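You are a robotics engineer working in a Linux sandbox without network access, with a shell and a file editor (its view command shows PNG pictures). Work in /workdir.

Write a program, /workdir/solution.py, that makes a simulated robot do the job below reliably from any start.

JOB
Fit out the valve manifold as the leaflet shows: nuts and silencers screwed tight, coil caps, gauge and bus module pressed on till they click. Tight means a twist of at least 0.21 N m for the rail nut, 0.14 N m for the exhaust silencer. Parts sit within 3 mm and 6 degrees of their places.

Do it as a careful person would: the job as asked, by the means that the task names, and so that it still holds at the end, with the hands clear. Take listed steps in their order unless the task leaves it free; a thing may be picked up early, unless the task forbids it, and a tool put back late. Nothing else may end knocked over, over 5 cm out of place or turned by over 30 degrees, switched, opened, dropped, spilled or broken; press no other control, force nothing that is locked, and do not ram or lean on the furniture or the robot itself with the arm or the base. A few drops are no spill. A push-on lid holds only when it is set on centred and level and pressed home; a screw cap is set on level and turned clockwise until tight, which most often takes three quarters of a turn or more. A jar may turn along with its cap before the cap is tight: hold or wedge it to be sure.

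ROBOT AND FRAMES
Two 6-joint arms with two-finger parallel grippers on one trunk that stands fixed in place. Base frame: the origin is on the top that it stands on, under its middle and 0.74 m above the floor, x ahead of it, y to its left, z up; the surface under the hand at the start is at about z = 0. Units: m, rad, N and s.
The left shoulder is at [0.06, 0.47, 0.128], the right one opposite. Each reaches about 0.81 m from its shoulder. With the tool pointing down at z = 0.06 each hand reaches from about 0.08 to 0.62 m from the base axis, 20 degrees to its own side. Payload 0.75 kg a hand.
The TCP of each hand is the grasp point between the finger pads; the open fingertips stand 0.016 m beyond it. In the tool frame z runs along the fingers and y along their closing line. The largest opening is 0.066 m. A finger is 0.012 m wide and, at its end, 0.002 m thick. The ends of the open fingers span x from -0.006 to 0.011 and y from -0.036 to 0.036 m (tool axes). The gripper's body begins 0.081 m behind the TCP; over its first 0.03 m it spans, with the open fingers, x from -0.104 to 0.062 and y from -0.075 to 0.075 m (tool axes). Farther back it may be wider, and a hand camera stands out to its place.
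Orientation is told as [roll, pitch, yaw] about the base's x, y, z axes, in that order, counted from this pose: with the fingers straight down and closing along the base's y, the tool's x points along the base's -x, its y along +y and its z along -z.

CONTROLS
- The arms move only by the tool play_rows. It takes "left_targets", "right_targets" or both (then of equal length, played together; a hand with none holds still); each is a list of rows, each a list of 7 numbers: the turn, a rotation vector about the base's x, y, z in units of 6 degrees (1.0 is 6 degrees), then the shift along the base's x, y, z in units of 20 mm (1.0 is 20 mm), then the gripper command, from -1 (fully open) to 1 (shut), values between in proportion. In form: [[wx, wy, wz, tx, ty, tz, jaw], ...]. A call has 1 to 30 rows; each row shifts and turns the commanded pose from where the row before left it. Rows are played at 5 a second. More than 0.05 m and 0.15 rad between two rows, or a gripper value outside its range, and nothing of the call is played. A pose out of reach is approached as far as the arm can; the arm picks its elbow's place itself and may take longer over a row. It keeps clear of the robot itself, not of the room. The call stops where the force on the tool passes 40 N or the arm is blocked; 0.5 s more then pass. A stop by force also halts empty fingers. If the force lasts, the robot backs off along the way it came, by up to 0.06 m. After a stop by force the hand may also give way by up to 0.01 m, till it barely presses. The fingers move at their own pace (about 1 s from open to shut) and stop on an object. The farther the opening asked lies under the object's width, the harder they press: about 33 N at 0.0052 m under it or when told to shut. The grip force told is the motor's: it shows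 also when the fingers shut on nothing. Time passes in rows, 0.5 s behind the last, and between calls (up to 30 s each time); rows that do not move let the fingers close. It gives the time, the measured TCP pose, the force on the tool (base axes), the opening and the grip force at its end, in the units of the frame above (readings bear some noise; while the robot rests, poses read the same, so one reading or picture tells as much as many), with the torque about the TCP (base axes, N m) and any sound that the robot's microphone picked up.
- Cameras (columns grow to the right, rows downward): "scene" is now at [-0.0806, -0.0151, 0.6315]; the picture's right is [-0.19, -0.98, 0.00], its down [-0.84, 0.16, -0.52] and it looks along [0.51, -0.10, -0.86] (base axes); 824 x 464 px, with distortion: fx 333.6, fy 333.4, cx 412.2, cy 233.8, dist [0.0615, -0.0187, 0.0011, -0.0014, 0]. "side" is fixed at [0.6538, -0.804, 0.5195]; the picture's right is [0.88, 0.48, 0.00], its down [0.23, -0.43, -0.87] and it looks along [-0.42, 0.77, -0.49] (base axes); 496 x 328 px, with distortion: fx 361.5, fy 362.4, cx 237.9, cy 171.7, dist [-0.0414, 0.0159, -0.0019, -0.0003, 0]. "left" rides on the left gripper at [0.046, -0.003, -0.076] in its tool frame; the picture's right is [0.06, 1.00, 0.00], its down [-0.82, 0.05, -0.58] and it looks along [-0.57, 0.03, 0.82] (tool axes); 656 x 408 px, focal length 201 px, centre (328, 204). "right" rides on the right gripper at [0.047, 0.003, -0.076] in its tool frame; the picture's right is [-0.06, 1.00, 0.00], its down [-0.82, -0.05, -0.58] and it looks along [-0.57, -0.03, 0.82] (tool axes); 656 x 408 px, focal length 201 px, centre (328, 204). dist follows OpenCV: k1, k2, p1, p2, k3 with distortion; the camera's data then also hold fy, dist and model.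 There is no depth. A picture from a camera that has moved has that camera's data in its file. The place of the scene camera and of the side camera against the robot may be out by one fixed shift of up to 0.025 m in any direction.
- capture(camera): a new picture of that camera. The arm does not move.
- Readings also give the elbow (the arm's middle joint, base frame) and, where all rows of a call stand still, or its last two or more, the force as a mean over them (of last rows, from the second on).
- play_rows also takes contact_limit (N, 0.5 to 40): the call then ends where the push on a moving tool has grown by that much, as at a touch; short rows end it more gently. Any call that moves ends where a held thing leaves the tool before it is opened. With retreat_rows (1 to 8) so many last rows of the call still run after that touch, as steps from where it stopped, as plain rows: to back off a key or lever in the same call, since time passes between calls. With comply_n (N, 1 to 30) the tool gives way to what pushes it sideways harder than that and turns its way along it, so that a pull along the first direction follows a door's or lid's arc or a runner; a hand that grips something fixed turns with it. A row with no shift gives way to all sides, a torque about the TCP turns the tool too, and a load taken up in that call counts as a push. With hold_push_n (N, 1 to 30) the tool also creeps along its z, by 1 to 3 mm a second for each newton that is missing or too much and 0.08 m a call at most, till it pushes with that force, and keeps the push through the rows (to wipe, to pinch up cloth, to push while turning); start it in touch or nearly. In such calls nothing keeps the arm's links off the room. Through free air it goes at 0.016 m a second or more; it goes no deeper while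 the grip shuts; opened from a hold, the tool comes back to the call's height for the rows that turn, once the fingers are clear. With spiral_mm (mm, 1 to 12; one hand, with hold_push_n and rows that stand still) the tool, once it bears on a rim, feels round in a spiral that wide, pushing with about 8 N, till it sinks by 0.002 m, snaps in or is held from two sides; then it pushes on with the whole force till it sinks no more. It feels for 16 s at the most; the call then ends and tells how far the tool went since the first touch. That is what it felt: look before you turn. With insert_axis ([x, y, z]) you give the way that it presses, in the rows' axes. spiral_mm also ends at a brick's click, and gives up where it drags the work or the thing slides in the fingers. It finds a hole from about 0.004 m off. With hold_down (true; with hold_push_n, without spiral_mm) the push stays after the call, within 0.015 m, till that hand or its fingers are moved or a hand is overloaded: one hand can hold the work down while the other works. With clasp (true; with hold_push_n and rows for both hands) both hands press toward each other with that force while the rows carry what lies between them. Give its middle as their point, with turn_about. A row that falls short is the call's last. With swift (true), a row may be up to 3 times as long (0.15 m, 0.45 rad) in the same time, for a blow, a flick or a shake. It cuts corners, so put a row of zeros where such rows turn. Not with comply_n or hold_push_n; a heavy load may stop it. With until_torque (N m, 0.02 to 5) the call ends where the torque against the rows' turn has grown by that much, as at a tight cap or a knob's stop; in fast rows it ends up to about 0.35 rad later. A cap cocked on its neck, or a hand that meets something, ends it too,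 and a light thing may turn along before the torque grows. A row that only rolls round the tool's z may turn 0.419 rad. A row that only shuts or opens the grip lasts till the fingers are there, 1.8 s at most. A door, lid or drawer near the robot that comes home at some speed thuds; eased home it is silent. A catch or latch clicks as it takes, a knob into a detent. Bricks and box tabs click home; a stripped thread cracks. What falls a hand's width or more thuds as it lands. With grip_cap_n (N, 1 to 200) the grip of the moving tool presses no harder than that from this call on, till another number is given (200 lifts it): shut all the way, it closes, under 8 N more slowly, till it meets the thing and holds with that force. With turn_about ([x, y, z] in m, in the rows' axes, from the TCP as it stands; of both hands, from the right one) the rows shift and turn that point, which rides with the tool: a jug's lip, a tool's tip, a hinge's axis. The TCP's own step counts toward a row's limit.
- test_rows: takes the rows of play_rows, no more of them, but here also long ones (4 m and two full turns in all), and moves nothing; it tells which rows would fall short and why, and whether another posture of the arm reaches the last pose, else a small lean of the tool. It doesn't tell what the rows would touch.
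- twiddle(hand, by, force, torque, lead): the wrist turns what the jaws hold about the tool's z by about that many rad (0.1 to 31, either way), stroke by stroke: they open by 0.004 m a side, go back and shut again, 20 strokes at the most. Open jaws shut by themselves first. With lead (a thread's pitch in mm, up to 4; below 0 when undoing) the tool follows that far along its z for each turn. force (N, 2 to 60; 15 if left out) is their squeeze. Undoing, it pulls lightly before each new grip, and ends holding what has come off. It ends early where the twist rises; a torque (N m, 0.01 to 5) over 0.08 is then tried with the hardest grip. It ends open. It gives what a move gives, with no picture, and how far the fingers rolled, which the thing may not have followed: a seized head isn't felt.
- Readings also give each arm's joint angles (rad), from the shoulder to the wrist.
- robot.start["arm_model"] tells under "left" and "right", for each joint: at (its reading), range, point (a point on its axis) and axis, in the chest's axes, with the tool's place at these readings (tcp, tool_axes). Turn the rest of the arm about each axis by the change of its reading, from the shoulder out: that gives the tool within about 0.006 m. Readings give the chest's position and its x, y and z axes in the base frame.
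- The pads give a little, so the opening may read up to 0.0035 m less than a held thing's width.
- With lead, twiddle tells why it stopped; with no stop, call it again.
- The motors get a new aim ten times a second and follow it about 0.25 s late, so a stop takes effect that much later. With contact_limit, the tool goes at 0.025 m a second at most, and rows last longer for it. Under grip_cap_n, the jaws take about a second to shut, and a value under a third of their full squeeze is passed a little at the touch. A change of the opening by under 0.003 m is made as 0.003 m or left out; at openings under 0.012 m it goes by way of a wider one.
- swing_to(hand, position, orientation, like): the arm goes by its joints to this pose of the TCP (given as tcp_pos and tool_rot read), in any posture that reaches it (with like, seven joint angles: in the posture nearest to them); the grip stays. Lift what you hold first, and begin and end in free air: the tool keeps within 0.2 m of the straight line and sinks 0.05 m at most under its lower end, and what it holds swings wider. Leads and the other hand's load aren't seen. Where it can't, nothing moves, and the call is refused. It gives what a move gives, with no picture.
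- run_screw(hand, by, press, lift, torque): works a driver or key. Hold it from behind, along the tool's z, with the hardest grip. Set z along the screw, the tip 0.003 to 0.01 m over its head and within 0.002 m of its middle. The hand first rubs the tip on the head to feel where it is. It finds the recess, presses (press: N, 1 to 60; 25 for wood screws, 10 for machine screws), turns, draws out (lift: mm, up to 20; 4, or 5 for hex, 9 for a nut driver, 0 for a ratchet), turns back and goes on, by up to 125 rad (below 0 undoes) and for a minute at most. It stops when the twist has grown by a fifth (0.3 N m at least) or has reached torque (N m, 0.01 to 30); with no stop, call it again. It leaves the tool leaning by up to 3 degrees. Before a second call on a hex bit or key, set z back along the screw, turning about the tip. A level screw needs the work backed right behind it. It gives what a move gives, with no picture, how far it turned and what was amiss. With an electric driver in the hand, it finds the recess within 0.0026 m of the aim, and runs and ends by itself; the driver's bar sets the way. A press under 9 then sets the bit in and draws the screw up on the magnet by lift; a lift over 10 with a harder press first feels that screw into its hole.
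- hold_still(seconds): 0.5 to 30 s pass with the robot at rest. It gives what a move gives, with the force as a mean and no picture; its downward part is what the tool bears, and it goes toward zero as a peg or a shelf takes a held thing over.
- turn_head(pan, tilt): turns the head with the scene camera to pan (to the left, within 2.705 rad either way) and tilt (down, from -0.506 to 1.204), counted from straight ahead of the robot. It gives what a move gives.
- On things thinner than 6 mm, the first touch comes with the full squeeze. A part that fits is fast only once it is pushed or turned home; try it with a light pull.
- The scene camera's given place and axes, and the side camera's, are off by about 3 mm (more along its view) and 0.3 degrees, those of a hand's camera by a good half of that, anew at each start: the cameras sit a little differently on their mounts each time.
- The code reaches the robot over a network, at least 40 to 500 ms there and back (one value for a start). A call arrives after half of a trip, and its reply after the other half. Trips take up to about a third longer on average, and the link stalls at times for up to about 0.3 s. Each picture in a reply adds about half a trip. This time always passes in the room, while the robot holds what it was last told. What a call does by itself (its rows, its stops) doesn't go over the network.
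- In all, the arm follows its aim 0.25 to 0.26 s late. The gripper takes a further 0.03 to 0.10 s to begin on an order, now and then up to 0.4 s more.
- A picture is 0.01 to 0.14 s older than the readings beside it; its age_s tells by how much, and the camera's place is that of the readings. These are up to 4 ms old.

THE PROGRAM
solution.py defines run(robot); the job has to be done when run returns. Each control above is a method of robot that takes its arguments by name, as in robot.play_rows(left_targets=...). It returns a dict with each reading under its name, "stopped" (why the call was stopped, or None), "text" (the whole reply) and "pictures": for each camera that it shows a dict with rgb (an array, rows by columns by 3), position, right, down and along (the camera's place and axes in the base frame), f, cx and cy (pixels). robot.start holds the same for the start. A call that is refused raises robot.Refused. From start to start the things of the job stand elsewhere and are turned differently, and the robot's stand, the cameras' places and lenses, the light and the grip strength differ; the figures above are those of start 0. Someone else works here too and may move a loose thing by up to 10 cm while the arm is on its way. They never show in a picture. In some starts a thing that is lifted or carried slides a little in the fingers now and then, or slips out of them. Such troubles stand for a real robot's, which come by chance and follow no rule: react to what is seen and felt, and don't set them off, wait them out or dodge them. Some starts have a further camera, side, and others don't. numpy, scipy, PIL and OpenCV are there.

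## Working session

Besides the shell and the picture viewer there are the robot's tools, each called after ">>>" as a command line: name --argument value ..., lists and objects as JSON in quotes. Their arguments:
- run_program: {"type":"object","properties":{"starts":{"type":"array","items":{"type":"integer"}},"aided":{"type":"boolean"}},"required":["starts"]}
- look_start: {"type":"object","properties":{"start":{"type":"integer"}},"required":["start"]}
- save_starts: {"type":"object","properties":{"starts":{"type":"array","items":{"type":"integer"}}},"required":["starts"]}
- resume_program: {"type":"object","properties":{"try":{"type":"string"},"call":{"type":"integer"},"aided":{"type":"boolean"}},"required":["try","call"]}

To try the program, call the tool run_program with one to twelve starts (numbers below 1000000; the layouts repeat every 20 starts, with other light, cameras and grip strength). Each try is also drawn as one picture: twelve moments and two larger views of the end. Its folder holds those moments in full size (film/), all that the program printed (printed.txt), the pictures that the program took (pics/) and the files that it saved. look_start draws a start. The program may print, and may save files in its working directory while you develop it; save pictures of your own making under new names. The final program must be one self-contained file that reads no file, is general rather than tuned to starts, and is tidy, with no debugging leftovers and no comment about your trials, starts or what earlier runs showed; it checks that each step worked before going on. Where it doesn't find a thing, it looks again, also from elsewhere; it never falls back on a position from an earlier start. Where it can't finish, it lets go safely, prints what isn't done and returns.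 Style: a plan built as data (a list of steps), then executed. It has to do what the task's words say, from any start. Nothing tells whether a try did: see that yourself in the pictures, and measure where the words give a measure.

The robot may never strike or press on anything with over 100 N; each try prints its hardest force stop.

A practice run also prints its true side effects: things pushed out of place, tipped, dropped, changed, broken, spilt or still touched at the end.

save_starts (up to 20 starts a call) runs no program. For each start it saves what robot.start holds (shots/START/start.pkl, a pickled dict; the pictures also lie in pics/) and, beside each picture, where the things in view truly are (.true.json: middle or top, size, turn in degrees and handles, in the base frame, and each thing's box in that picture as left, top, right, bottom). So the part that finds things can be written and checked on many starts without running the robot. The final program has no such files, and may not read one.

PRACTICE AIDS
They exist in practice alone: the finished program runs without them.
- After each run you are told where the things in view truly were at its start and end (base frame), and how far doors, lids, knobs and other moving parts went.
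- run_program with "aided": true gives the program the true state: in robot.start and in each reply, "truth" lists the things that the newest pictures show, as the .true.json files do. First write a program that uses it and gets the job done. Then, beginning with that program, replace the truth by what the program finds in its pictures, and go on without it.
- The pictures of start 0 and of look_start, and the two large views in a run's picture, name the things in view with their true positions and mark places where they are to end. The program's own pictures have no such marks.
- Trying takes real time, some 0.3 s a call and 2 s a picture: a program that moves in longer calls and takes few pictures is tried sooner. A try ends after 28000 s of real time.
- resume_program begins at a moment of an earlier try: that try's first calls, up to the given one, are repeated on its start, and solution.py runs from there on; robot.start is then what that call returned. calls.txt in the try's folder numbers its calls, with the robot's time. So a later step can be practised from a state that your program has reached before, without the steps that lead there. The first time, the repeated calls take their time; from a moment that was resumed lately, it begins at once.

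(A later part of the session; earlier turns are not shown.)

```bash
cd /workdir && cat src/d_vision.py
```

```text
# ------------------------------------------------------------------------------------ pictures

def sample(image, uv):
    """The image's values at the places uv, an array of any shape that ends in (column, row)."""
    flat = np.nan_to_num(uv.reshape(-1, 2)).clip(-9, 9999).astype("f4")
    grid = np.resize(flat, (len(flat) // 256 + 1, 256, 2))
    values = cv2.remap(image, grid, None, cv2.INTER_LINEAR, borderMode=cv2.BORDER_REPLICATE)
    values = values.reshape(-1, *image.shape[2:])[:len(flat)]
    return values.reshape(*uv.shape[:-1], *image.shape[2:])


def camera_pose(data):
    axes = np.array([data["right"], data["down"], data["along"]]).T
    return pose(rot(rotvec(axes)), data["position"])


BLOOM = 0.35


class Picture:
    """One picture with its camera. A hand's camera also knows its fingers, which hide things.

    bloom is by how many pixels white spreads into black.
    """

    LOOKS = np.array(list(PALETTE.values()), "f4").reshape(-1, 2, 2, 3).transpose(1, 2, 3, 0)

    def __init__(self, data, camera=None, riders=(), placed=(), bloom=BLOOM):
        self.bloom = bloom
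        self.rgb = np.asarray(data["rgb"], "f4")
        self.size = np.array(self.rgb.shape[1::-1])
        self.focal = np.array([data["f"], data.get("fy", data["f"])])
        self.centre = np.array([data["cx"], data["cy"]]) - 0.5
        self.dist = np.array(data.get("dist", np.zeros(5)), float)
        self.pose = camera_pose(data) if camera is None else camera
        self.data = data  # DEV
        self.riders = list(riders)
        self.table = self.table_colour(placed)  # DEV
        self.smooth = cv2.GaussianBlur(self.rgb / self.table_colour(placed), (0, 0), 0.6)
        red, green, blue = cv2.split(np.log(self.smooth + 0.08))
        red, blue = red - green, blue - green
        damping = 1 / np.sqrt(1 + 2 * (red * red + blue * blue))
        self.tones = cv2.merge([red * damping, blue * damping, np.log(self.smooth.mean(2) + 0.08)])

    def table_colour(self, placed):
        """The colour of the bare table where it is well lit."""
        uv = np.mgrid[2:self.size[0]:6, 2:self.size[1]:6].reshape(2, -1).T
        pixels = sample(cv2.blur(self.rgb, (5, 5)), uv) + 1
        pale = (pixels.max(1) < 2.2 * pixels.min(1)) & (pixels[:, 1] > 60)
        near = pale & (np.abs(self.on_level(uv, 0)[:, :2] - [0.3, 0]) < [0.32, 0.54]).all(1)
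        bare = near & ~self.cover(placed, margin=12)[uv[:, 1], uv[:, 0]]
        pixels = pixels[next((mask for mask in (bare, near, pale) if mask.sum() > 80), ...)]
        return np.median(pixels[pixels[:, 1] >= np.median(pixels[:, 1])], axis=0)

    def project(self, points):
        """Pixels of points in the camera's frame."""
        xy = points[..., :2] / np.maximum(points[..., 2:], 1e-3)
        if self.dist.any():
            k1, k2, p1, p2, k3 = self.dist
            r2 = np.minimum((xy ** 2).sum(-1, keepdims=True), 3.5)
            radial = 1 + r2 * (k1 + r2 * (k2 + r2 * k3)) + 2 * (xy @ [[p2], [p1]])
            xy = xy * radial + r2 * [p2, p1]
        return xy * self.focal + self.centre

    def pixels(self, points):
        return self.project(apply(inverse(self.pose), points))

    def rays(self, uv):
        """Unit rays, in the camera's frame, through pixels."""
        xy = (np.reshape(uv, (-1, 2)) - self.centre) / self.focal
        if self.dist.any() and len(xy):
            xy = cv2.undistortPoints(xy[:, None], np.eye(3), self.dist)[:, 0]
        return unit(np.c_[xy, np.ones(len(xy))])

    def on_level(self, uv, height):
        """The points at a height that the pixels show."""
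        rays, eye = self.rays(uv) @ self.pose[:3, :3].T, self.pose[:3, 3]
        return eye + rays * ((height - eye[2]) / np.minimum(rays[:, 2:], -1e-3))

    def holds(self, uv, margin=3):
        return ((uv >= margin) & (uv < self.size - margin)).all(-1)

    def unlikeness(self, tones, colour):
        """How far tones, given as three arrays, are from the nearer of a colour's two looks."""
        usual, other = (sum(np.square((t - m[colour]) / s[colour]) for t, m, s in zip(tones, *look))
                        for look in self.LOOKS)
        return np.minimum(usual, other + 2)

    def likeness(self, tones, colour):
        """How well tones go with a colour, from 0 to 1."""
        return 1 / (1 + (self.unlikeness(np.moveaxis(tones, -1, 0), colour) / 12) ** 2)

    @cached_property
    def shares(self):
        """For each colour a map of how likely each pixel is to show it."""
        tones = cv2.split(self.tones)
        maps = np.array([1 / np.square(np.square(1 + self.unlikeness(tones, colour) / 8))
                         for colour in COLOUR.values()])
        return np.minimum(1.3 * maps / np.maximum(maps.max(0), 0.025), 1).astype("f2")

    def cover(self, placed, colours=PALETTE, margin=2):
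        """A mask of the pixels in which the placed shapes, seen from above, show the colours."""
        mask = np.zeros(self.size[::-1], "u1")
        wanted = [COLOUR[name] for name in colours]
        solids = [(apply(T, solid.corners), solid.colour in wanted)
                  for shape, T in self.in_view(placed) for solid in shape.solids]
        for corners, shown in sorted(solids, key=lambda solid: max(solid[0] @ self.pose[2, :3])):
            if corners[:, 2].max() > 0.02:
                uv = np.rint(self.project(corners)).clip(-30000, 30000).astype("i4")
                cv2.fillConvexPoly(mask, cv2.convexHull(uv), int(shown))
        return cv2.dilate(mask, np.ones((2 * margin + 1,) * 2, "u1")) > 0

    def behind_or_before(self, shape, T, placed, slack=0.03):
        """Those placed shapes that may overlap a shape in the picture."""
        def cone(shape, T, slack=0.0):
            ray = apply(T, shape.middle) - self.pose[:3, 3]
            sine = (shape.radius + slack) / norm(ray)
            return unit(ray), np.arcsin(sine) if sine < 1 else np.pi

        axis, width = cone(shape, T, slack)
        return [other for other in placed for ray, spread in [cone(*other)]
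                if np.arccos(np.clip(axis @ ray, -1, 1)) < width + spread]

    def in_view(self, placed):
        """The (shape, pose) pairs in the camera's frame, followed by what rides with it."""
        to_camera = inverse(self.pose)
        return [(shape, to_camera @ T) for shape, T in placed] + self.riders


@dataclass
class Outline:
    """The visible edge points of some placed shapes.

    sides holds the colours due on either side of each, beyond tells which side is off the
    shape, and scale is the number of pixels to a millimetre.
    """
    owner: np.ndarray
    local: np.ndarray
    uv: np.ndarray
    normal: np.ndarray
    weight: np.ndarray
    sides: np.ndarray
    beyond: np.ndarray
    scale: np.ndarray


def outline(picture, placed, tracked, gap=1.3, most=2000):
    """The outline of those placed shapes whose indices are in tracked."""
    placed = picture.in_view(placed)
    owner, local, points, ends = [], [], [], []
    for k in tracked:
        shape, T = placed[k]
        edges = shape.edges[shape.edges_facing(inverse(T)[:3, 3])]
        owner.append(np.full(len(edges), k))
        local.append(edges[:, 0])
        points.append(apply(T, edges[:, 0]))
        ends.append(apply(T, edges[:, 0] + edges[:, 1]))
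    owner, local, points, ends = map(np.concatenate, (owner, local, points, ends))
    uv = picture.project(points)
    along = picture.project(ends) - uv
    keep = np.flatnonzero(picture.holds(uv) & (points[:, 2] > 0.02))
    keep = keep[::len(keep) // most + 1]
    owner, local, points, uv, along = (a[keep] for a in (owner, local, points, uv, along))
    normal = unit(along[:, ::-1] * [1, -1])
    probes = np.concatenate([uv, uv - gap * normal, uv + gap * normal])
    ranges, colour, face, hit = (a.reshape(3, len(uv), *a.shape[1:])
                                 for a in cast(placed, np.zeros(3), picture.rays(probes)))
    keep = ranges[0] > norm(points, axis=1) - 0.7 * MM
    keep &= (hit[1] == owner) | (hit[2] == owner)
    alike = colour[1] == colour[2]
    keep &= ~alike | (((face[1] * face[2]).sum(1) < 0.5) & (colour[1] != COLOUR["black"]))
    weight = np.minimum(norm(along, axis=1) / 3, 1.2) * np.where(alike, 0.4, 1.0)
    columns = (owner, local, uv, normal, weight, colour[1:].T, (hit[1:] != owner).T,
               picture.focal[0] * MM / points[:, 2])
    return Outline(*(column[keep] for column in columns))


def edge_candidates(picture, line, span, count=3):
    """The best edges across each outline point: their offsets, merits and steps in brightness."""
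    steps = np.arange(-span - 3, span + 3.01, 0.5)
    places = line.uv[:, None] + steps[:, None] * line.normal[:, None]
    aside = line.normal[:, None, ::-1] * [0.9, -0.9]
    profile = sum(sample(picture.smooth, places + k * aside) for k in (-1, 0, 1)) / 3
    change = profile[:, 3:] + profile[:, 2:-1] - profile[:, 1:-2] - profile[:, :-3]
    strength = norm(change, axis=2)
    tones = sample(picture.tones, places)
    likeness = [picture.likeness(tones, line.sides[:, k, None]) for k in (0, 1)]
    before, after = (np.maximum(likeness[k], 0.35 * line.beyond[:, k, None] * (1 - likeness[1 - k]))
                     for k in (0, 1))
    left, middle, right = strength[:, 3:-5], strength[:, 4:-4], strength[:, 5:-3]
    agreement = (np.maximum(before[:, :-11], before[:, 2:-9])
                 * np.maximum(after[:, 9:-2], after[:, 11:]))
    shade = profile.mean(2) + 0.03
    merit = middle ** 2 / (middle ** 2 + (0.045 + 0.1 * shade[:, 5:-6]) ** 2) * agreement
    merit *= (middle > left) & (middle >= right)
    vertex = 0.25 * (right - left) / np.maximum(2 * middle - left - right, 1e-6)
    offsets = steps[5:-6] + 0.25 + vertex.clip(-0.25, 0.25)
    contrast = (shade[:, 10:-1] - shade[:, 1:-10]) / (shade[:, 10:-1] + shade[:, 1:-10])
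    best = np.argsort(-merit, axis=1)[:, :count]
    return [np.take_along_axis(a, best, 1) for a in (offsets, merit, contrast)]


def leeway(degrees, millimetres):
    """A freedom to turn about and shift along x, y and z by so much."""
    spreads = np.r_[np.broadcast_to(degrees, 3) * DEG, np.broadcast_to(millimetres, 3) * MM]
    return np.diag(spreads)[:, spreads > 0]


@dataclass
class Sighting:
    """A shape to match to a picture.

    freedom is a 6 x n matrix whose columns are the twists, about the shape's middle, by which
    its pose is in doubt; None means that it stays as it is. support and extent come out of the
    match: the share of its outline that was found, and how much outline was due.
    """
    shape: Shape
    pose: np.ndarray
    freedom: np.ndarray = None
    trust: float = 1.0
    support: float = 0.0
    extent: float = 0.0


def match(picture, sightings, camera_freedom=None, pivot=None, spans=(7, 3, 2)):
    """Moves the camera and the sightings so that their outlines fall on the picture's edges.

    The camera's freedom is about pivot. Gives the covariance that is left of its twist.
    """
    camera_freedom = np.zeros((6, 0)) if camera_freedom is None else camera_freedom
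    pivot = picture.pose[:3, 3].copy() if pivot is None else pivot
    freedoms = [camera_freedom] + [np.zeros((6, 0)) if s.freedom is None else s.freedom
                                   for s in sightings]
    stops = np.cumsum([0] + [f.shape[1] for f in freedoms])
    slots = [slice(a, b) for a, b in zip(stops, stops[1:])]
    camera, starts = picture.pose.copy(), [s.pose.copy() for s in sightings]
    middles = [apply(s.pose, s.shape.middle) for s in sightings]
    tracked = [k for k, s in enumerate(sightings) if s.trust > 0]
    trust = np.array([s.trust for s in sightings])
    bloom, bloom_freedom = picture.bloom, 0.2 * (camera_freedom.size > 0)
    state = np.zeros(stops[-1] + 1)
    information = np.eye(len(state))

    def place():
        motion = nudge(camera_freedom @ state[slots[0]], pivot)
        picture.pose, picture.bloom = motion @ camera, bloom + bloom_freedom * state[-1]
        for s, start, middle, freedom, slot in zip(sightings, starts, middles, freedoms[1:],
                                                   slots[1:]):
            s.pose = nudge(freedom @ state[slot], middle) @ start if freedom.size else start

    def linearise(line):
        """How far each point now lies along its search line, and the slopes of that."""
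        points = np.zeros_like(line.local)
        for k in tracked:
            points[line.owner == k] = apply(sightings[k].pose, line.local[line.owner == k])
        seen = apply(inverse(picture.pose), points)
        across = line.normal * picture.focal / seen[:, 2:]
        pull = np.c_[across, -(across * seen[:, :2]).sum(1) / seen[:, 2]] @ picture.pose[:3, :3].T
        slopes = np.zeros((len(points), len(state)))
        for k in tracked:
            rows = line.owner == k
            for sign, centre, index in ((1, middles[k], k + 1), (-1, pivot, 0)):
                if freedoms[index].size:
                    lever = np.c_[np.cross(points[rows] - centre, pull[rows]), pull[rows]]
                    slopes[rows, slots[index]] = sign * lever @ freedoms[index]
        return ((picture.project(seen) - line.uv) * line.normal).sum(1), slopes

    for span in spans:
        line = outline(picture, [(s.shape, s.pose) for s in sightings], tracked)
        if len(line.uv) < 3:
            found = np.zeros(len(line.uv))
            break
        offsets, merit, contrast = edge_candidates(picture, line, span)
        slack = np.hypot(1.0, 0.45 * line.scale)[:, None]
        for width in np.geomspace(span / 2, 0.55, 6 if span > 3 else 3):
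            moved, slopes = linearise(line)
            gaps = offsets - moved[:, None] + picture.bloom * contrast
            shares = merit * np.exp(-0.5 * (gaps / width) ** 2)
            found = np.minimum(2.5 * (merit * (np.abs(gaps) < slack)).max(1), 1)
            total = shares.sum(1) + 1e-9
            slopes[:, -1] = -bloom_freedom * (shares * contrast).sum(1) / total
            weight = line.weight * trust[line.owner] * total / (total + 0.15) / width ** 2
            information = slopes.T @ (slopes * weight[:, None]) + np.eye(len(state))
            wanted = (shares * gaps).sum(1) / total
            state += np.linalg.solve(information, slopes.T @ (weight * wanted) - state)
            place()
    for k in tracked:
        weight = line.weight * (line.owner == k) * (line.sides[:, 0] != line.sides[:, 1])
        sightings[k].extent = weight.sum()
        sightings[k].support = weight @ found / max(weight.sum(), 1e-9)
    return camera_freedom @ np.linalg.inv(information)[slots[0], slots[0]] @ camera_freedom.T


def best_turn(picture, placed, turns, gap):
    """Which of some turns of the camera best lays the first shape's colours on the picture.

    Looks gap pixels to either side of the outline. Gives the score, from 0 to 1, and the turn.
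    """
    line = outline(picture, placed, [0], gap, most=260)
    keep = line.sides[:, 0] != line.sides[:, 1]
    if keep.sum() < 8:
        return 0.0, np.eye(3)
    score, contrast = line.weight[keep] / line.weight[keep].sum(), 0
    faint = COLOUR["steel"] in placed[0][0].colours
    for side, sign in enumerate((-1, 1)):
        rays = picture.rays(line.uv[keep] + sign * gap * line.normal[keep])
        uv = picture.project(rays.astype("f4") @ turns)
        column, row = np.rint(uv).clip(0, picture.size - 1).astype(int).transpose(2, 0, 1)
        share, other = (picture.shares[line.sides[keep, k], row, column] for k in (side, 1 - side))
        share = np.maximum(share, 0.7 * line.beyond[keep, side] * (1 - other))
        score = score * np.where(picture.holds(uv), share, 0.5)
        if faint:
            contrast = contrast + sign * picture.tones[row, column]
    if faint:
        score = score * np.minimum(norm(contrast, axis=-1) / 0.1, 1)
    score = score.sum(1)
    best = np.argmax(score - 0.1 * norm(turns - np.eye(3), axis=(1, 2)))
    return score[best], turns[best].astype(float)


def turns_about(ray, step, count, rolls=(0,)):
    """A grid of turns that swing a ray aside by up to count steps, and roll about it."""
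    axes = rot_between(UP, unit(ray)) * step
    steps = range(-count, count + 1)
    return np.array([rot(axes @ v) for v in itertools.product(steps, steps, rolls)], "f4")


def turn_to_fit(picture, placed, reach):
    """Turns a camera that may be far off, by up to reach, till the first shape roughly fits."""
    ray = apply(inverse(picture.pose), placed[0][1][:3, 3])
    for step, gap in ((reach / 7, 3.5), (reach / 20, 2.0)):
        _, turn = best_turn(picture, placed, turns_about(ray, step, 7, range(-4, 5, 2)), gap)
        picture.pose = picture.pose @ pose(rot(rotvec(turn)))


def scan(picture, shape, poses, others, reach, step):
    """Slides each of some poses, level, by up to reach; gives (score, pose) pairs, best first."""
    results, turns, aimed = [], None, None
    for T in poses:
        middle = apply(T, shape.middle)
        ray = apply(inverse(picture.pose), middle)
        if aimed is None or norm(ray - aimed) > 0.02:
            turns, aimed = turns_about(ray, step / norm(ray), round(reach / step)), ray
        gap = max(1.3, 0.8 * step * picture.focal[0] / norm(ray))
        score, turn = best_turn(picture, [(shape, T)] + others, turns, gap)
        found = picture.on_level(picture.project(ray @ turn), middle[2])[0]
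        results.append((score, shift(*(found - middle)) @ T))
    return sorted(results, key=lambda result: -result[0])
```

```bash
cd /workdir && cat src/e_arm.py
```

```text
# ---------------------------------------------------------------------------------------- arms

SHOULDERS = {"left": np.array([0.06, 0.47, 0.128]), "right": np.array([0.06, -0.47, 0.128])}
UPPER_ARM, FOREARM, HAND, BEND = 0.30585, 0.30002, 0.1997, 0.19596
WIDEST, FINGERTIP = 0.066, 0.0165


class Trouble(Exception):
    """Something didn't work out; the text says what."""


def forward(shoulder, q):
    """The tool's pose at the joint angles q."""
    swivel = rot_z(q[0])
    upper, fore = q[1] + BEND, q[1] + q[2]
    wrist = [UPPER_ARM * np.sin(upper) + FOREARM * np.sin(fore), 0,
             UPPER_ARM * np.cos(upper) + FOREARM * np.cos(fore)]
    R = swivel @ rot_y(fore) @ rot_z(q[3]) @ rot_y(q[4]) @ rot_z(q[5])
    return pose(R, shoulder + swivel @ wrist + HAND * R[:, 2])


def backward(shoulder, T):
    """The joint angles for a tool pose or an array of them; too far a pose gets a straight arm."""
    wrist = T[..., :3, 3] - HAND * T[..., :3, 2] - shoulder
    x, y, z = np.moveaxis(wrist, -1, 0)
    cosine = (x * x + y * y + z * z - UPPER_ARM ** 2 - FOREARM ** 2) / (2 * UPPER_ARM * FOREARM)
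    elbow, swivel = np.arccos(np.clip(cosine, -1, 1)), np.arctan2(y, x)
    upper = (np.arctan2(np.hypot(x, y), z)
             - np.arctan2(FOREARM * np.sin(elbow), UPPER_ARM + FOREARM * np.cos(elbow)))
    c1, s1, c2, s2 = (f(a)[..., None] for a in (swivel, upper + elbow) for f in (np.cos, np.sin))
    out, aside = c1 * T[..., 0, :3] + s1 * T[..., 1, :3], c1 * T[..., 1, :3] - s1 * T[..., 0, :3]
    under, ahead = c2 * out - s2 * T[..., 2, :3], s2 * out + c2 * T[..., 2, :3]
    return np.stack([swivel, upper - BEND, elbow + BEND, np.arctan2(aside[..., 2], under[..., 2]),
                     np.arccos(np.clip(ahead[..., 2], -1, 1)),
                     np.arctan2(ahead[..., 1], -ahead[..., 0])], -1)


def straight(A, B, step=0.03):
    """Poses from A to B in a line, a row apart."""
    twist = twist_between(A, B)
    count = int(max(norm(twist[3:]) / step, norm(twist[:3]) / 0.12)) + 1
    return [blend(A, B, (k + 1) / count) for k in range(count)]


def capture(robot, camera):
    return robot.capture(camera=camera)["pictures"][camera]


def raised(T, height):
    return shift(z=height) @ T


def near_trunk(tool):
    """Whether the gripper comes close to the trunk or to the upright through a shoulder."""
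    points = apply(tool, HAND_POINTS)
    return (TRUNK.distance(points).min() < 0.03
            or any(norm((points - at)[:, :2], axis=1).min() < 0.135 for at in SHOULDERS.values()))


class Arm:
    """One arm. Its methods take and give true tool poses, not those that the motors report.

    errors holds what makes the two differ: the joints' offsets, the tilt and shift of the
    mounting, the links' bending, and the tilt and shift of the hand's camera.
    """

    ERROR_SPREADS = np.repeat([0.02, 0.06, 0.025, 0.04, 0.005, 0.002, 0.008, 0.003, 0.0015],
                              [3, 1, 1, 1, 3, 3, 4, 3, 3])
    STIFFNESS = np.array([43, 265, 227, 10.4, 37, 10.4])
    FRICTION = np.array([2.7, 7.5, 5.1, 3.3, 4.5, 3.8]) * 1e-3

    def __init__(self, robot, name):
        self.robot, self.name, self.shoulder = robot, name, SHOULDERS[name]
        self.key = f"{name}_targets"
        self.errors = np.zeros(len(self.ERROR_SPREADS))
        self.clicks, self.bloom = 0, BLOOM
        self.read(robot.start)
        self.nominal_mount = inverse(self.reading) @ camera_pose(robot.start["pictures"][name])
        self.drag = np.zeros(6)
        self.aim = self.aim_for(self.joints)
        self.jaw = WIDEST
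        self.load, self.hold, self.dropped = None, None, None
        self.elbow_room = 0.09

    def read(self, reply):
        roll, pitch, yaw = reply[f"{self.name}_tool_rot"]
        self.reading = pose(rot_z(yaw) @ rot_y(pitch) @ rot_x(roll) @ DOWNWARD,
                            reply[f"{self.name}_tcp_pos"])
        self.joints = backward(self.shoulder, self.reading)
        self.opening = reply[f"{self.name}_opening"]
        self.force = np.array(reply[f"{self.name}_contact_force"])  # DEV
        self.twist = reply[f"{self.name}_ft_torque"][2]
        heard = str(reply.get("heard"))
        self.clicks += heard.count("snap") + heard.count("click") - heard.count("pop")
        self.reply = reply

    @staticmethod
    def offsets(q, errors):
        upper, fore, hand = np.sin([q[1] + BEND, q[1] + q[2], q[1] + q[2] + q[4]])
        return errors[:6] + [0, errors[12] * upper + errors[13] * fore, errors[14] * fore,
                             0, errors[15] * hand, 0]

    def tool_at(self, q, errors):
        return (nudge(errors[6:12], self.shoulder)
                @ forward(self.shoulder, q + self.offsets(q, errors)))

    def mount_at(self, errors):
        return self.nominal_mount @ nudge(errors[16:], np.zeros(3))

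    @property
    def tool(self):
        return self.tool_at(self.joints, self.errors)

    @property
    def mount(self):
        return self.mount_at(self.errors)

    def body(self):
        """The arm's shapes with their poses."""
        q = self.joints + self.errors[:6]
        upper = pose(rot_z(q[0]) @ rot_y(q[1]), self.shoulder)
        fore = upper @ pose(rot_y(q[2]), UPPER_ARM * rot_y(BEND)[:, 2])
        return list(zip(LINKS, (upper, fore, self.tool))) + fingers(self.tool, self.opening)

    def joints_for(self, T):
        q = backward(self.shoulder, inverse(nudge(self.errors[6:12], self.shoulder)) @ T)
        return q - self.offsets(q - self.errors[:6], self.errors)

    def aim_for(self, q, push=0.0):
        """Where to aim so that the joints get to q against weight and friction, and push down.

        drag tells for each joint which way it is turning; push is in newtons.
        """
        upper, fore, hand = np.sin([q[1] + BEND, q[1] + q[2], q[1] + q[2] + q[4]])
        weight = 1e-3 * np.array([0, 27.7 * upper + 28.2 * fore + 4.7 * hand - 7,
                                  26.5 * fore + 3 * hand - 15.7,
                                  -12 * np.sin(q[3]) * np.sin(q[4]), 5.3 * hand, 0])
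        lead = self.drag * (self.FRICTION + 0.36 * np.abs(weight)) - 0.64 * weight
        if push:
            steps = 1e-4 * np.eye(7, 6)
            *heights, here = (forward(self.shoulder, q + step)[2, 3] for step in steps)
            lead += push * (here - np.array(heights)) / 1e-4 / self.STIFFNESS
        return forward(self.shoulder, q + lead)

    def row(self, twist=np.zeros(6)):
        return [*(twist / np.repeat([6 * DEG, 0.02], 3)).tolist(), float(1 - 2 * self.jaw / WIDEST)]

    def rows_to(self, aim):
        twist, self.aim = twist_between(self.aim, aim), aim
        count = int(max(norm(twist[:3]) / 0.148, norm(twist[3:]) / 0.049)) + 1
        return [self.row(twist / count)] * count

    def outcome(self, reply):
        """Takes in the reply to a move; tells whether the move ran to its end."""
        self.read(reply)
        trace(self)  # DEV
        short = "out of reach" in reply["text"]
        if short or "is now the measured one" in reply["text"]:
            self.aim = self.reading
        if self.load and ("left the tool" in reply["text"] or self.opening < 6 * MM):
            self.load, self.dropped = None, self.load
            raise Trouble(f"the {self.dropped.kind.name} slipped out of the fingers")
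        return not (short or reply["stopped"])

    def play(self, rows, **options):
        batches = [rows[k:k + 30] for k in range(0, len(rows), 30)]
        try:
            return all(self.outcome(self.robot.play_rows(**{self.key: batch}, **options))
                       for batch in batches)
        except self.robot.Refused as refusal:
            self.aim = self.aim_for(self.joints)
            raise Trouble(f"a move was refused: {refusal}") from refusal

    def swing(self, aim):
        """Sets the aim outright, which also rids it of any drift; it has to be close by."""
        R = aim[:3, :3] @ DOWNWARD
        angles = np.arctan2([R[2, 1], -R[2, 0], R[1, 0]], [R[2, 2], norm(R[:2, 0]), R[0, 0]])
        try:
            reply = self.robot.swing_to(hand=self.name, position=aim[:3, 3].tolist(),
                                        orientation=angles.tolist(),
                                        like=list(self.reply[f"{self.name}_joint angles"]))
        except self.robot.Refused:
            return self.play(self.rows_to(aim) + [self.row()] * 3)
        self.aim = aim
        return self.outcome(reply)

    def follow(self, path, free=True, push=0.0):
        """Moves along a path of poses, which ends either in free air or against something."""
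        aims, course = [], self.joints
        for q in map(self.joints_for, path):
            self.drag, course = np.clip(0.3 * self.drag + (q - course) / 2e-3, -1, 1), q
            aims.append(self.aim_for(q, push))
        rows = [row for aim in aims[:len(aims) - free] for row in self.rows_to(aim)]
        return self.play(rows) and self.swing(aims[-1]) if free else self.play(rows + [self.row()])

    def move(self, T, step=0.03, **options):
        return self.follow(straight(self.tool, T, step), **options)

    def settle(self, T, within, tries=3):
        """Moves to a pose till the tool is that near to it; tells whether it got there."""
        for left in range(tries, -1, -1):
            miss = twist_between(self.tool, T)
            if max(norm(miss[3:5]), abs(miss[5]) / 2, norm(miss[:3]) * 0.04) < within:
                return True
            if not left or not self.move(T, 0.01):
                return False

    def strain(self, T):
        """How awkward a tool pose, or each of an array, is for the arm; over 1 is out of bounds."""
        swivel, shoulder, elbow, fore, wrist, roll = np.moveaxis(backward(self.shoulder, T), -1, 0)
        outward = -np.sin(swivel) * np.sign(self.shoulder[1])
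        radius = norm(T[..., :2, 3] - HAND * T[..., :2, 2] - self.shoulder[:2], axis=-1)
        nearness = [(1.15 - elbow) / 0.3, (0.25 - radius) / 0.06, (wrist - 1.95) / 0.17,
                    (0.6 - wrist) / 0.3, (np.abs(roll) - 2.6) / 0.22,
                    1 + (-0.3 * np.sin(shoulder) * outward - self.elbow_room) / 0.04,
                    (np.abs(swivel) - 1.9) / 0.4, (np.abs(fore) - 1.5) / 0.4]
        return np.maximum(np.max(nearness, axis=0), 0)

    def eased(self, T, pivot=0.0):
        """The pose, leant about a point on its axis as far as it takes to reach it well."""
        axis, centre = unit(np.cross(UP, T[:3, 3] - self.shoulder)), apply(T, UP * pivot)
        angles = np.arange(-50, 51, 2) * DEG
        poses = np.array([nudge(np.r_[axis * a, 0, 0, 0], centre) @ T for a in angles])
        return poses[np.argmin(np.maximum(self.strain(poses), 0.9) + 0.3 * np.abs(angles))]

    def viewpoint(self, target, distance, roll, tilt=(0, 0)):
        """A tool pose from which the camera sees a target clear of the fingers."""
        swivel = np.arctan2(*(target - self.shoulder)[1::-1])
        R = rot_z(swivel) @ rot([tilt[1], -tilt[0], 0]) @ DOWNWARD @ rot_z(roll)
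        return pose(R, target - R @ (distance * rot_y(-14 * DEG)[:, 2] + self.mount[:3, 3]))

    def sweep(self, A, B, inset=0.0):
        """Poses from A to B with every joint turning evenly, drawn in by inset, and not dipping."""
        a, b = backward(self.shoulder, A), backward(self.shoulder, B)
        path = [A]
        for share in np.linspace(0, 1, 161):
            T = forward(self.shoulder, a + share * (b - a))
            T[:2, 3] -= inset * np.sin(np.pi * share) * unit(T[:2, 3] - self.shoulder[:2])
            T[2, 3] = max(T[2, 3], min(A[2, 3], B[2, 3]))
            twist = twist_between(path[-1], T)
            if norm(twist[:3]) > 0.115 or norm(twist[3:]) > 0.036:
                path.append(T)
        return path[1:] + [B]

    def route(self, start, goal, height, inset=0.0):
        """A path that rises to a height, crosses over and comes down."""
        over = [T if T[2, 3] >= height else self.eased(shift(z=height - T[2, 3]) @ T)
                for T in (start, goal)]
        return straight(start, over[0]) + self.sweep(*over, inset) + straight(over[1], goal)

    def hover(self, T):
        """The pose from which the tool comes down to T."""
        return self.eased(raised(T, max(0.04, 0.075 - T[2, 3])))

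    def passes(self, path):
        """Whether the arm can follow a path without meeting the robot; if in doubt, it asks."""
        path = path[::-(1 + len(path) // 28)][::-1]
        if not any(map(near_trunk, path)):
            return True
        aims = [self.aim] + [self.aim_for(self.joints_for(T)) for T in path]
        rows = [self.row(twist_between(A, B)) for A, B in zip(aims, aims[1:])]
        try:
            return "would meet" not in self.robot.test_rows(**{self.key: rows})["text"]
        except self.robot.Refused:
            return False

    def can_work_at(self, T):
        """Whether the tool can come down to a pose, with some play, without meeting the robot."""
        if not near_trunk(T):
            return True
        play = [shift(-3 * MM, y * MM, -2 * MM) @ T for y in (-3, 3)]
        return self.passes(self.route(self.tool, self.hover(T), 0.2)[::-6][::-1] + play)

    def roll(self, angle, step=0.4, **options):
        """Rolls the tool about its own axis."""
        count, twist = int(abs(angle) / step) + 1, np.r_[self.aim[:3, 2] * angle, 0, 0, 0]
        self.aim = nudge(twist, self.aim[:3, 3]) @ self.aim
        self.drag[5] = np.sign(angle)
        return self.play([self.row(twist / count)] * count, **options)

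    def relax(self):
        """Takes all push off the tool where it is."""
        self.drag[:] = 0
        self.swing(self.aim_for(self.joints))

    def set_jaw(self, opening):
        if abs(min(opening, WIDEST) - self.jaw) > MM:
            self.jaw = min(opening, WIDEST)
            self.play([self.row()])

    def picture(self, placed):
        data, own = capture(self.robot, self.name), fingers(inverse(self.mount), self.opening)
        return Picture(data, self.tool @ self.mount, own, placed, self.bloom)


class Calibration:
    """Fits the arms' errors and the manifold's place to the views that the hands had of it."""

    PLACE_FREEDOM = np.diag([0, 0, 0.3 * DEG, 0.012, 0.012, 0.002])[:, 2:]
    SCATTER = np.diag([0.05 * DEG] * 3 + [0.2 * MM] * 3) ** 2

    def __init__(self, arms, rough):
        self.arms, self.rough, self.manifold = arms, rough, rough
        self.size = len(Arm.ERROR_SPREADS)
        self.state = np.zeros(2 * self.size + self.PLACE_FREEDOM.shape[1])
        self.covariance = np.eye(len(self.state))
        self.views = []

    def slots(self, arm):
        first = self.arms.index(arm) * self.size
        return np.r_[first:first + self.size, 2 * self.size:len(self.state)]

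    def place(self, values):
        return nudge(self.PLACE_FREEDOM @ values, self.rough[:3, 3]) @ self.rough

    def expected(self, arm, q, values):
        """The pose against the manifold of a frame that rides with the camera, near the TCP."""
        errors = values[:self.size] * Arm.ERROR_SPREADS
        return (inverse(self.place(values[self.size:])) @ arm.tool_at(q, errors)
                @ arm.mount_at(errors) @ inverse(arm.nominal_mount))

    def linearised(self, arm, q):
        values = self.state[self.slots(arm)]
        T = self.expected(arm, q, values)
        slopes = [twist_between(T, self.expected(arm, q, values + step)) / 1e-3
                  for step in np.eye(len(values)) * 1e-3]
        return values, T, np.array(slopes).T

    def freedom(self, arm):
        """The twists about the TCP by which the arm's camera is now in doubt."""
        slopes = np.kron(np.eye(2), self.manifold[:3, :3]) @ self.linearised(arm, arm.joints)[2]
        covariance = self.covariance[np.ix_(self.slots(arm), self.slots(arm))]
        return np.linalg.cholesky(4 * slopes @ covariance @ slopes.T + 12 * self.SCATTER)

    def add(self, arm, camera, doubt):
        """Takes in that the arm's camera was seen to be at a pose, with a covariance."""
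        turn = np.kron(np.eye(2), self.manifold[:3, :3])
        seen = inverse(self.manifold) @ camera @ inverse(arm.nominal_mount)
        weight = np.linalg.inv(2 * turn.T @ doubt @ turn + self.SCATTER)
        self.views.append([arm, arm.joints, seen, weight, self.linearised(arm, arm.joints)])
        for _ in range(3):
            self.refit()
        self.manifold = self.place(self.state[2 * self.size:])
        for each in self.arms:
            each.errors = self.state[self.slots(each)][:self.size] * Arm.ERROR_SPREADS

    def refit(self):
        information, gradient = np.eye(len(self.state)), -self.state
        for view in self.views:
            arm, q, seen, weight, (values, _, _) = view
            slots = self.slots(arm)
            if norm(self.state[slots] - values) > 0.5:
                view[-1] = self.linearised(arm, q)
            values, expected, slopes = view[-1]
            miss = twist_between(expected, seen) - slopes @ (self.state[slots] - values)
            if view is not self.views[-1]:
                weight = weight / (1 + miss @ weight @ miss / 25)
            information[np.ix_(slots, slots)] += slopes.T @ weight @ slopes
            gradient[slots] += slopes.T @ weight @ miss
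        self.covariance = np.linalg.inv(information)
        self.state = self.state + self.covariance @ gradient
```

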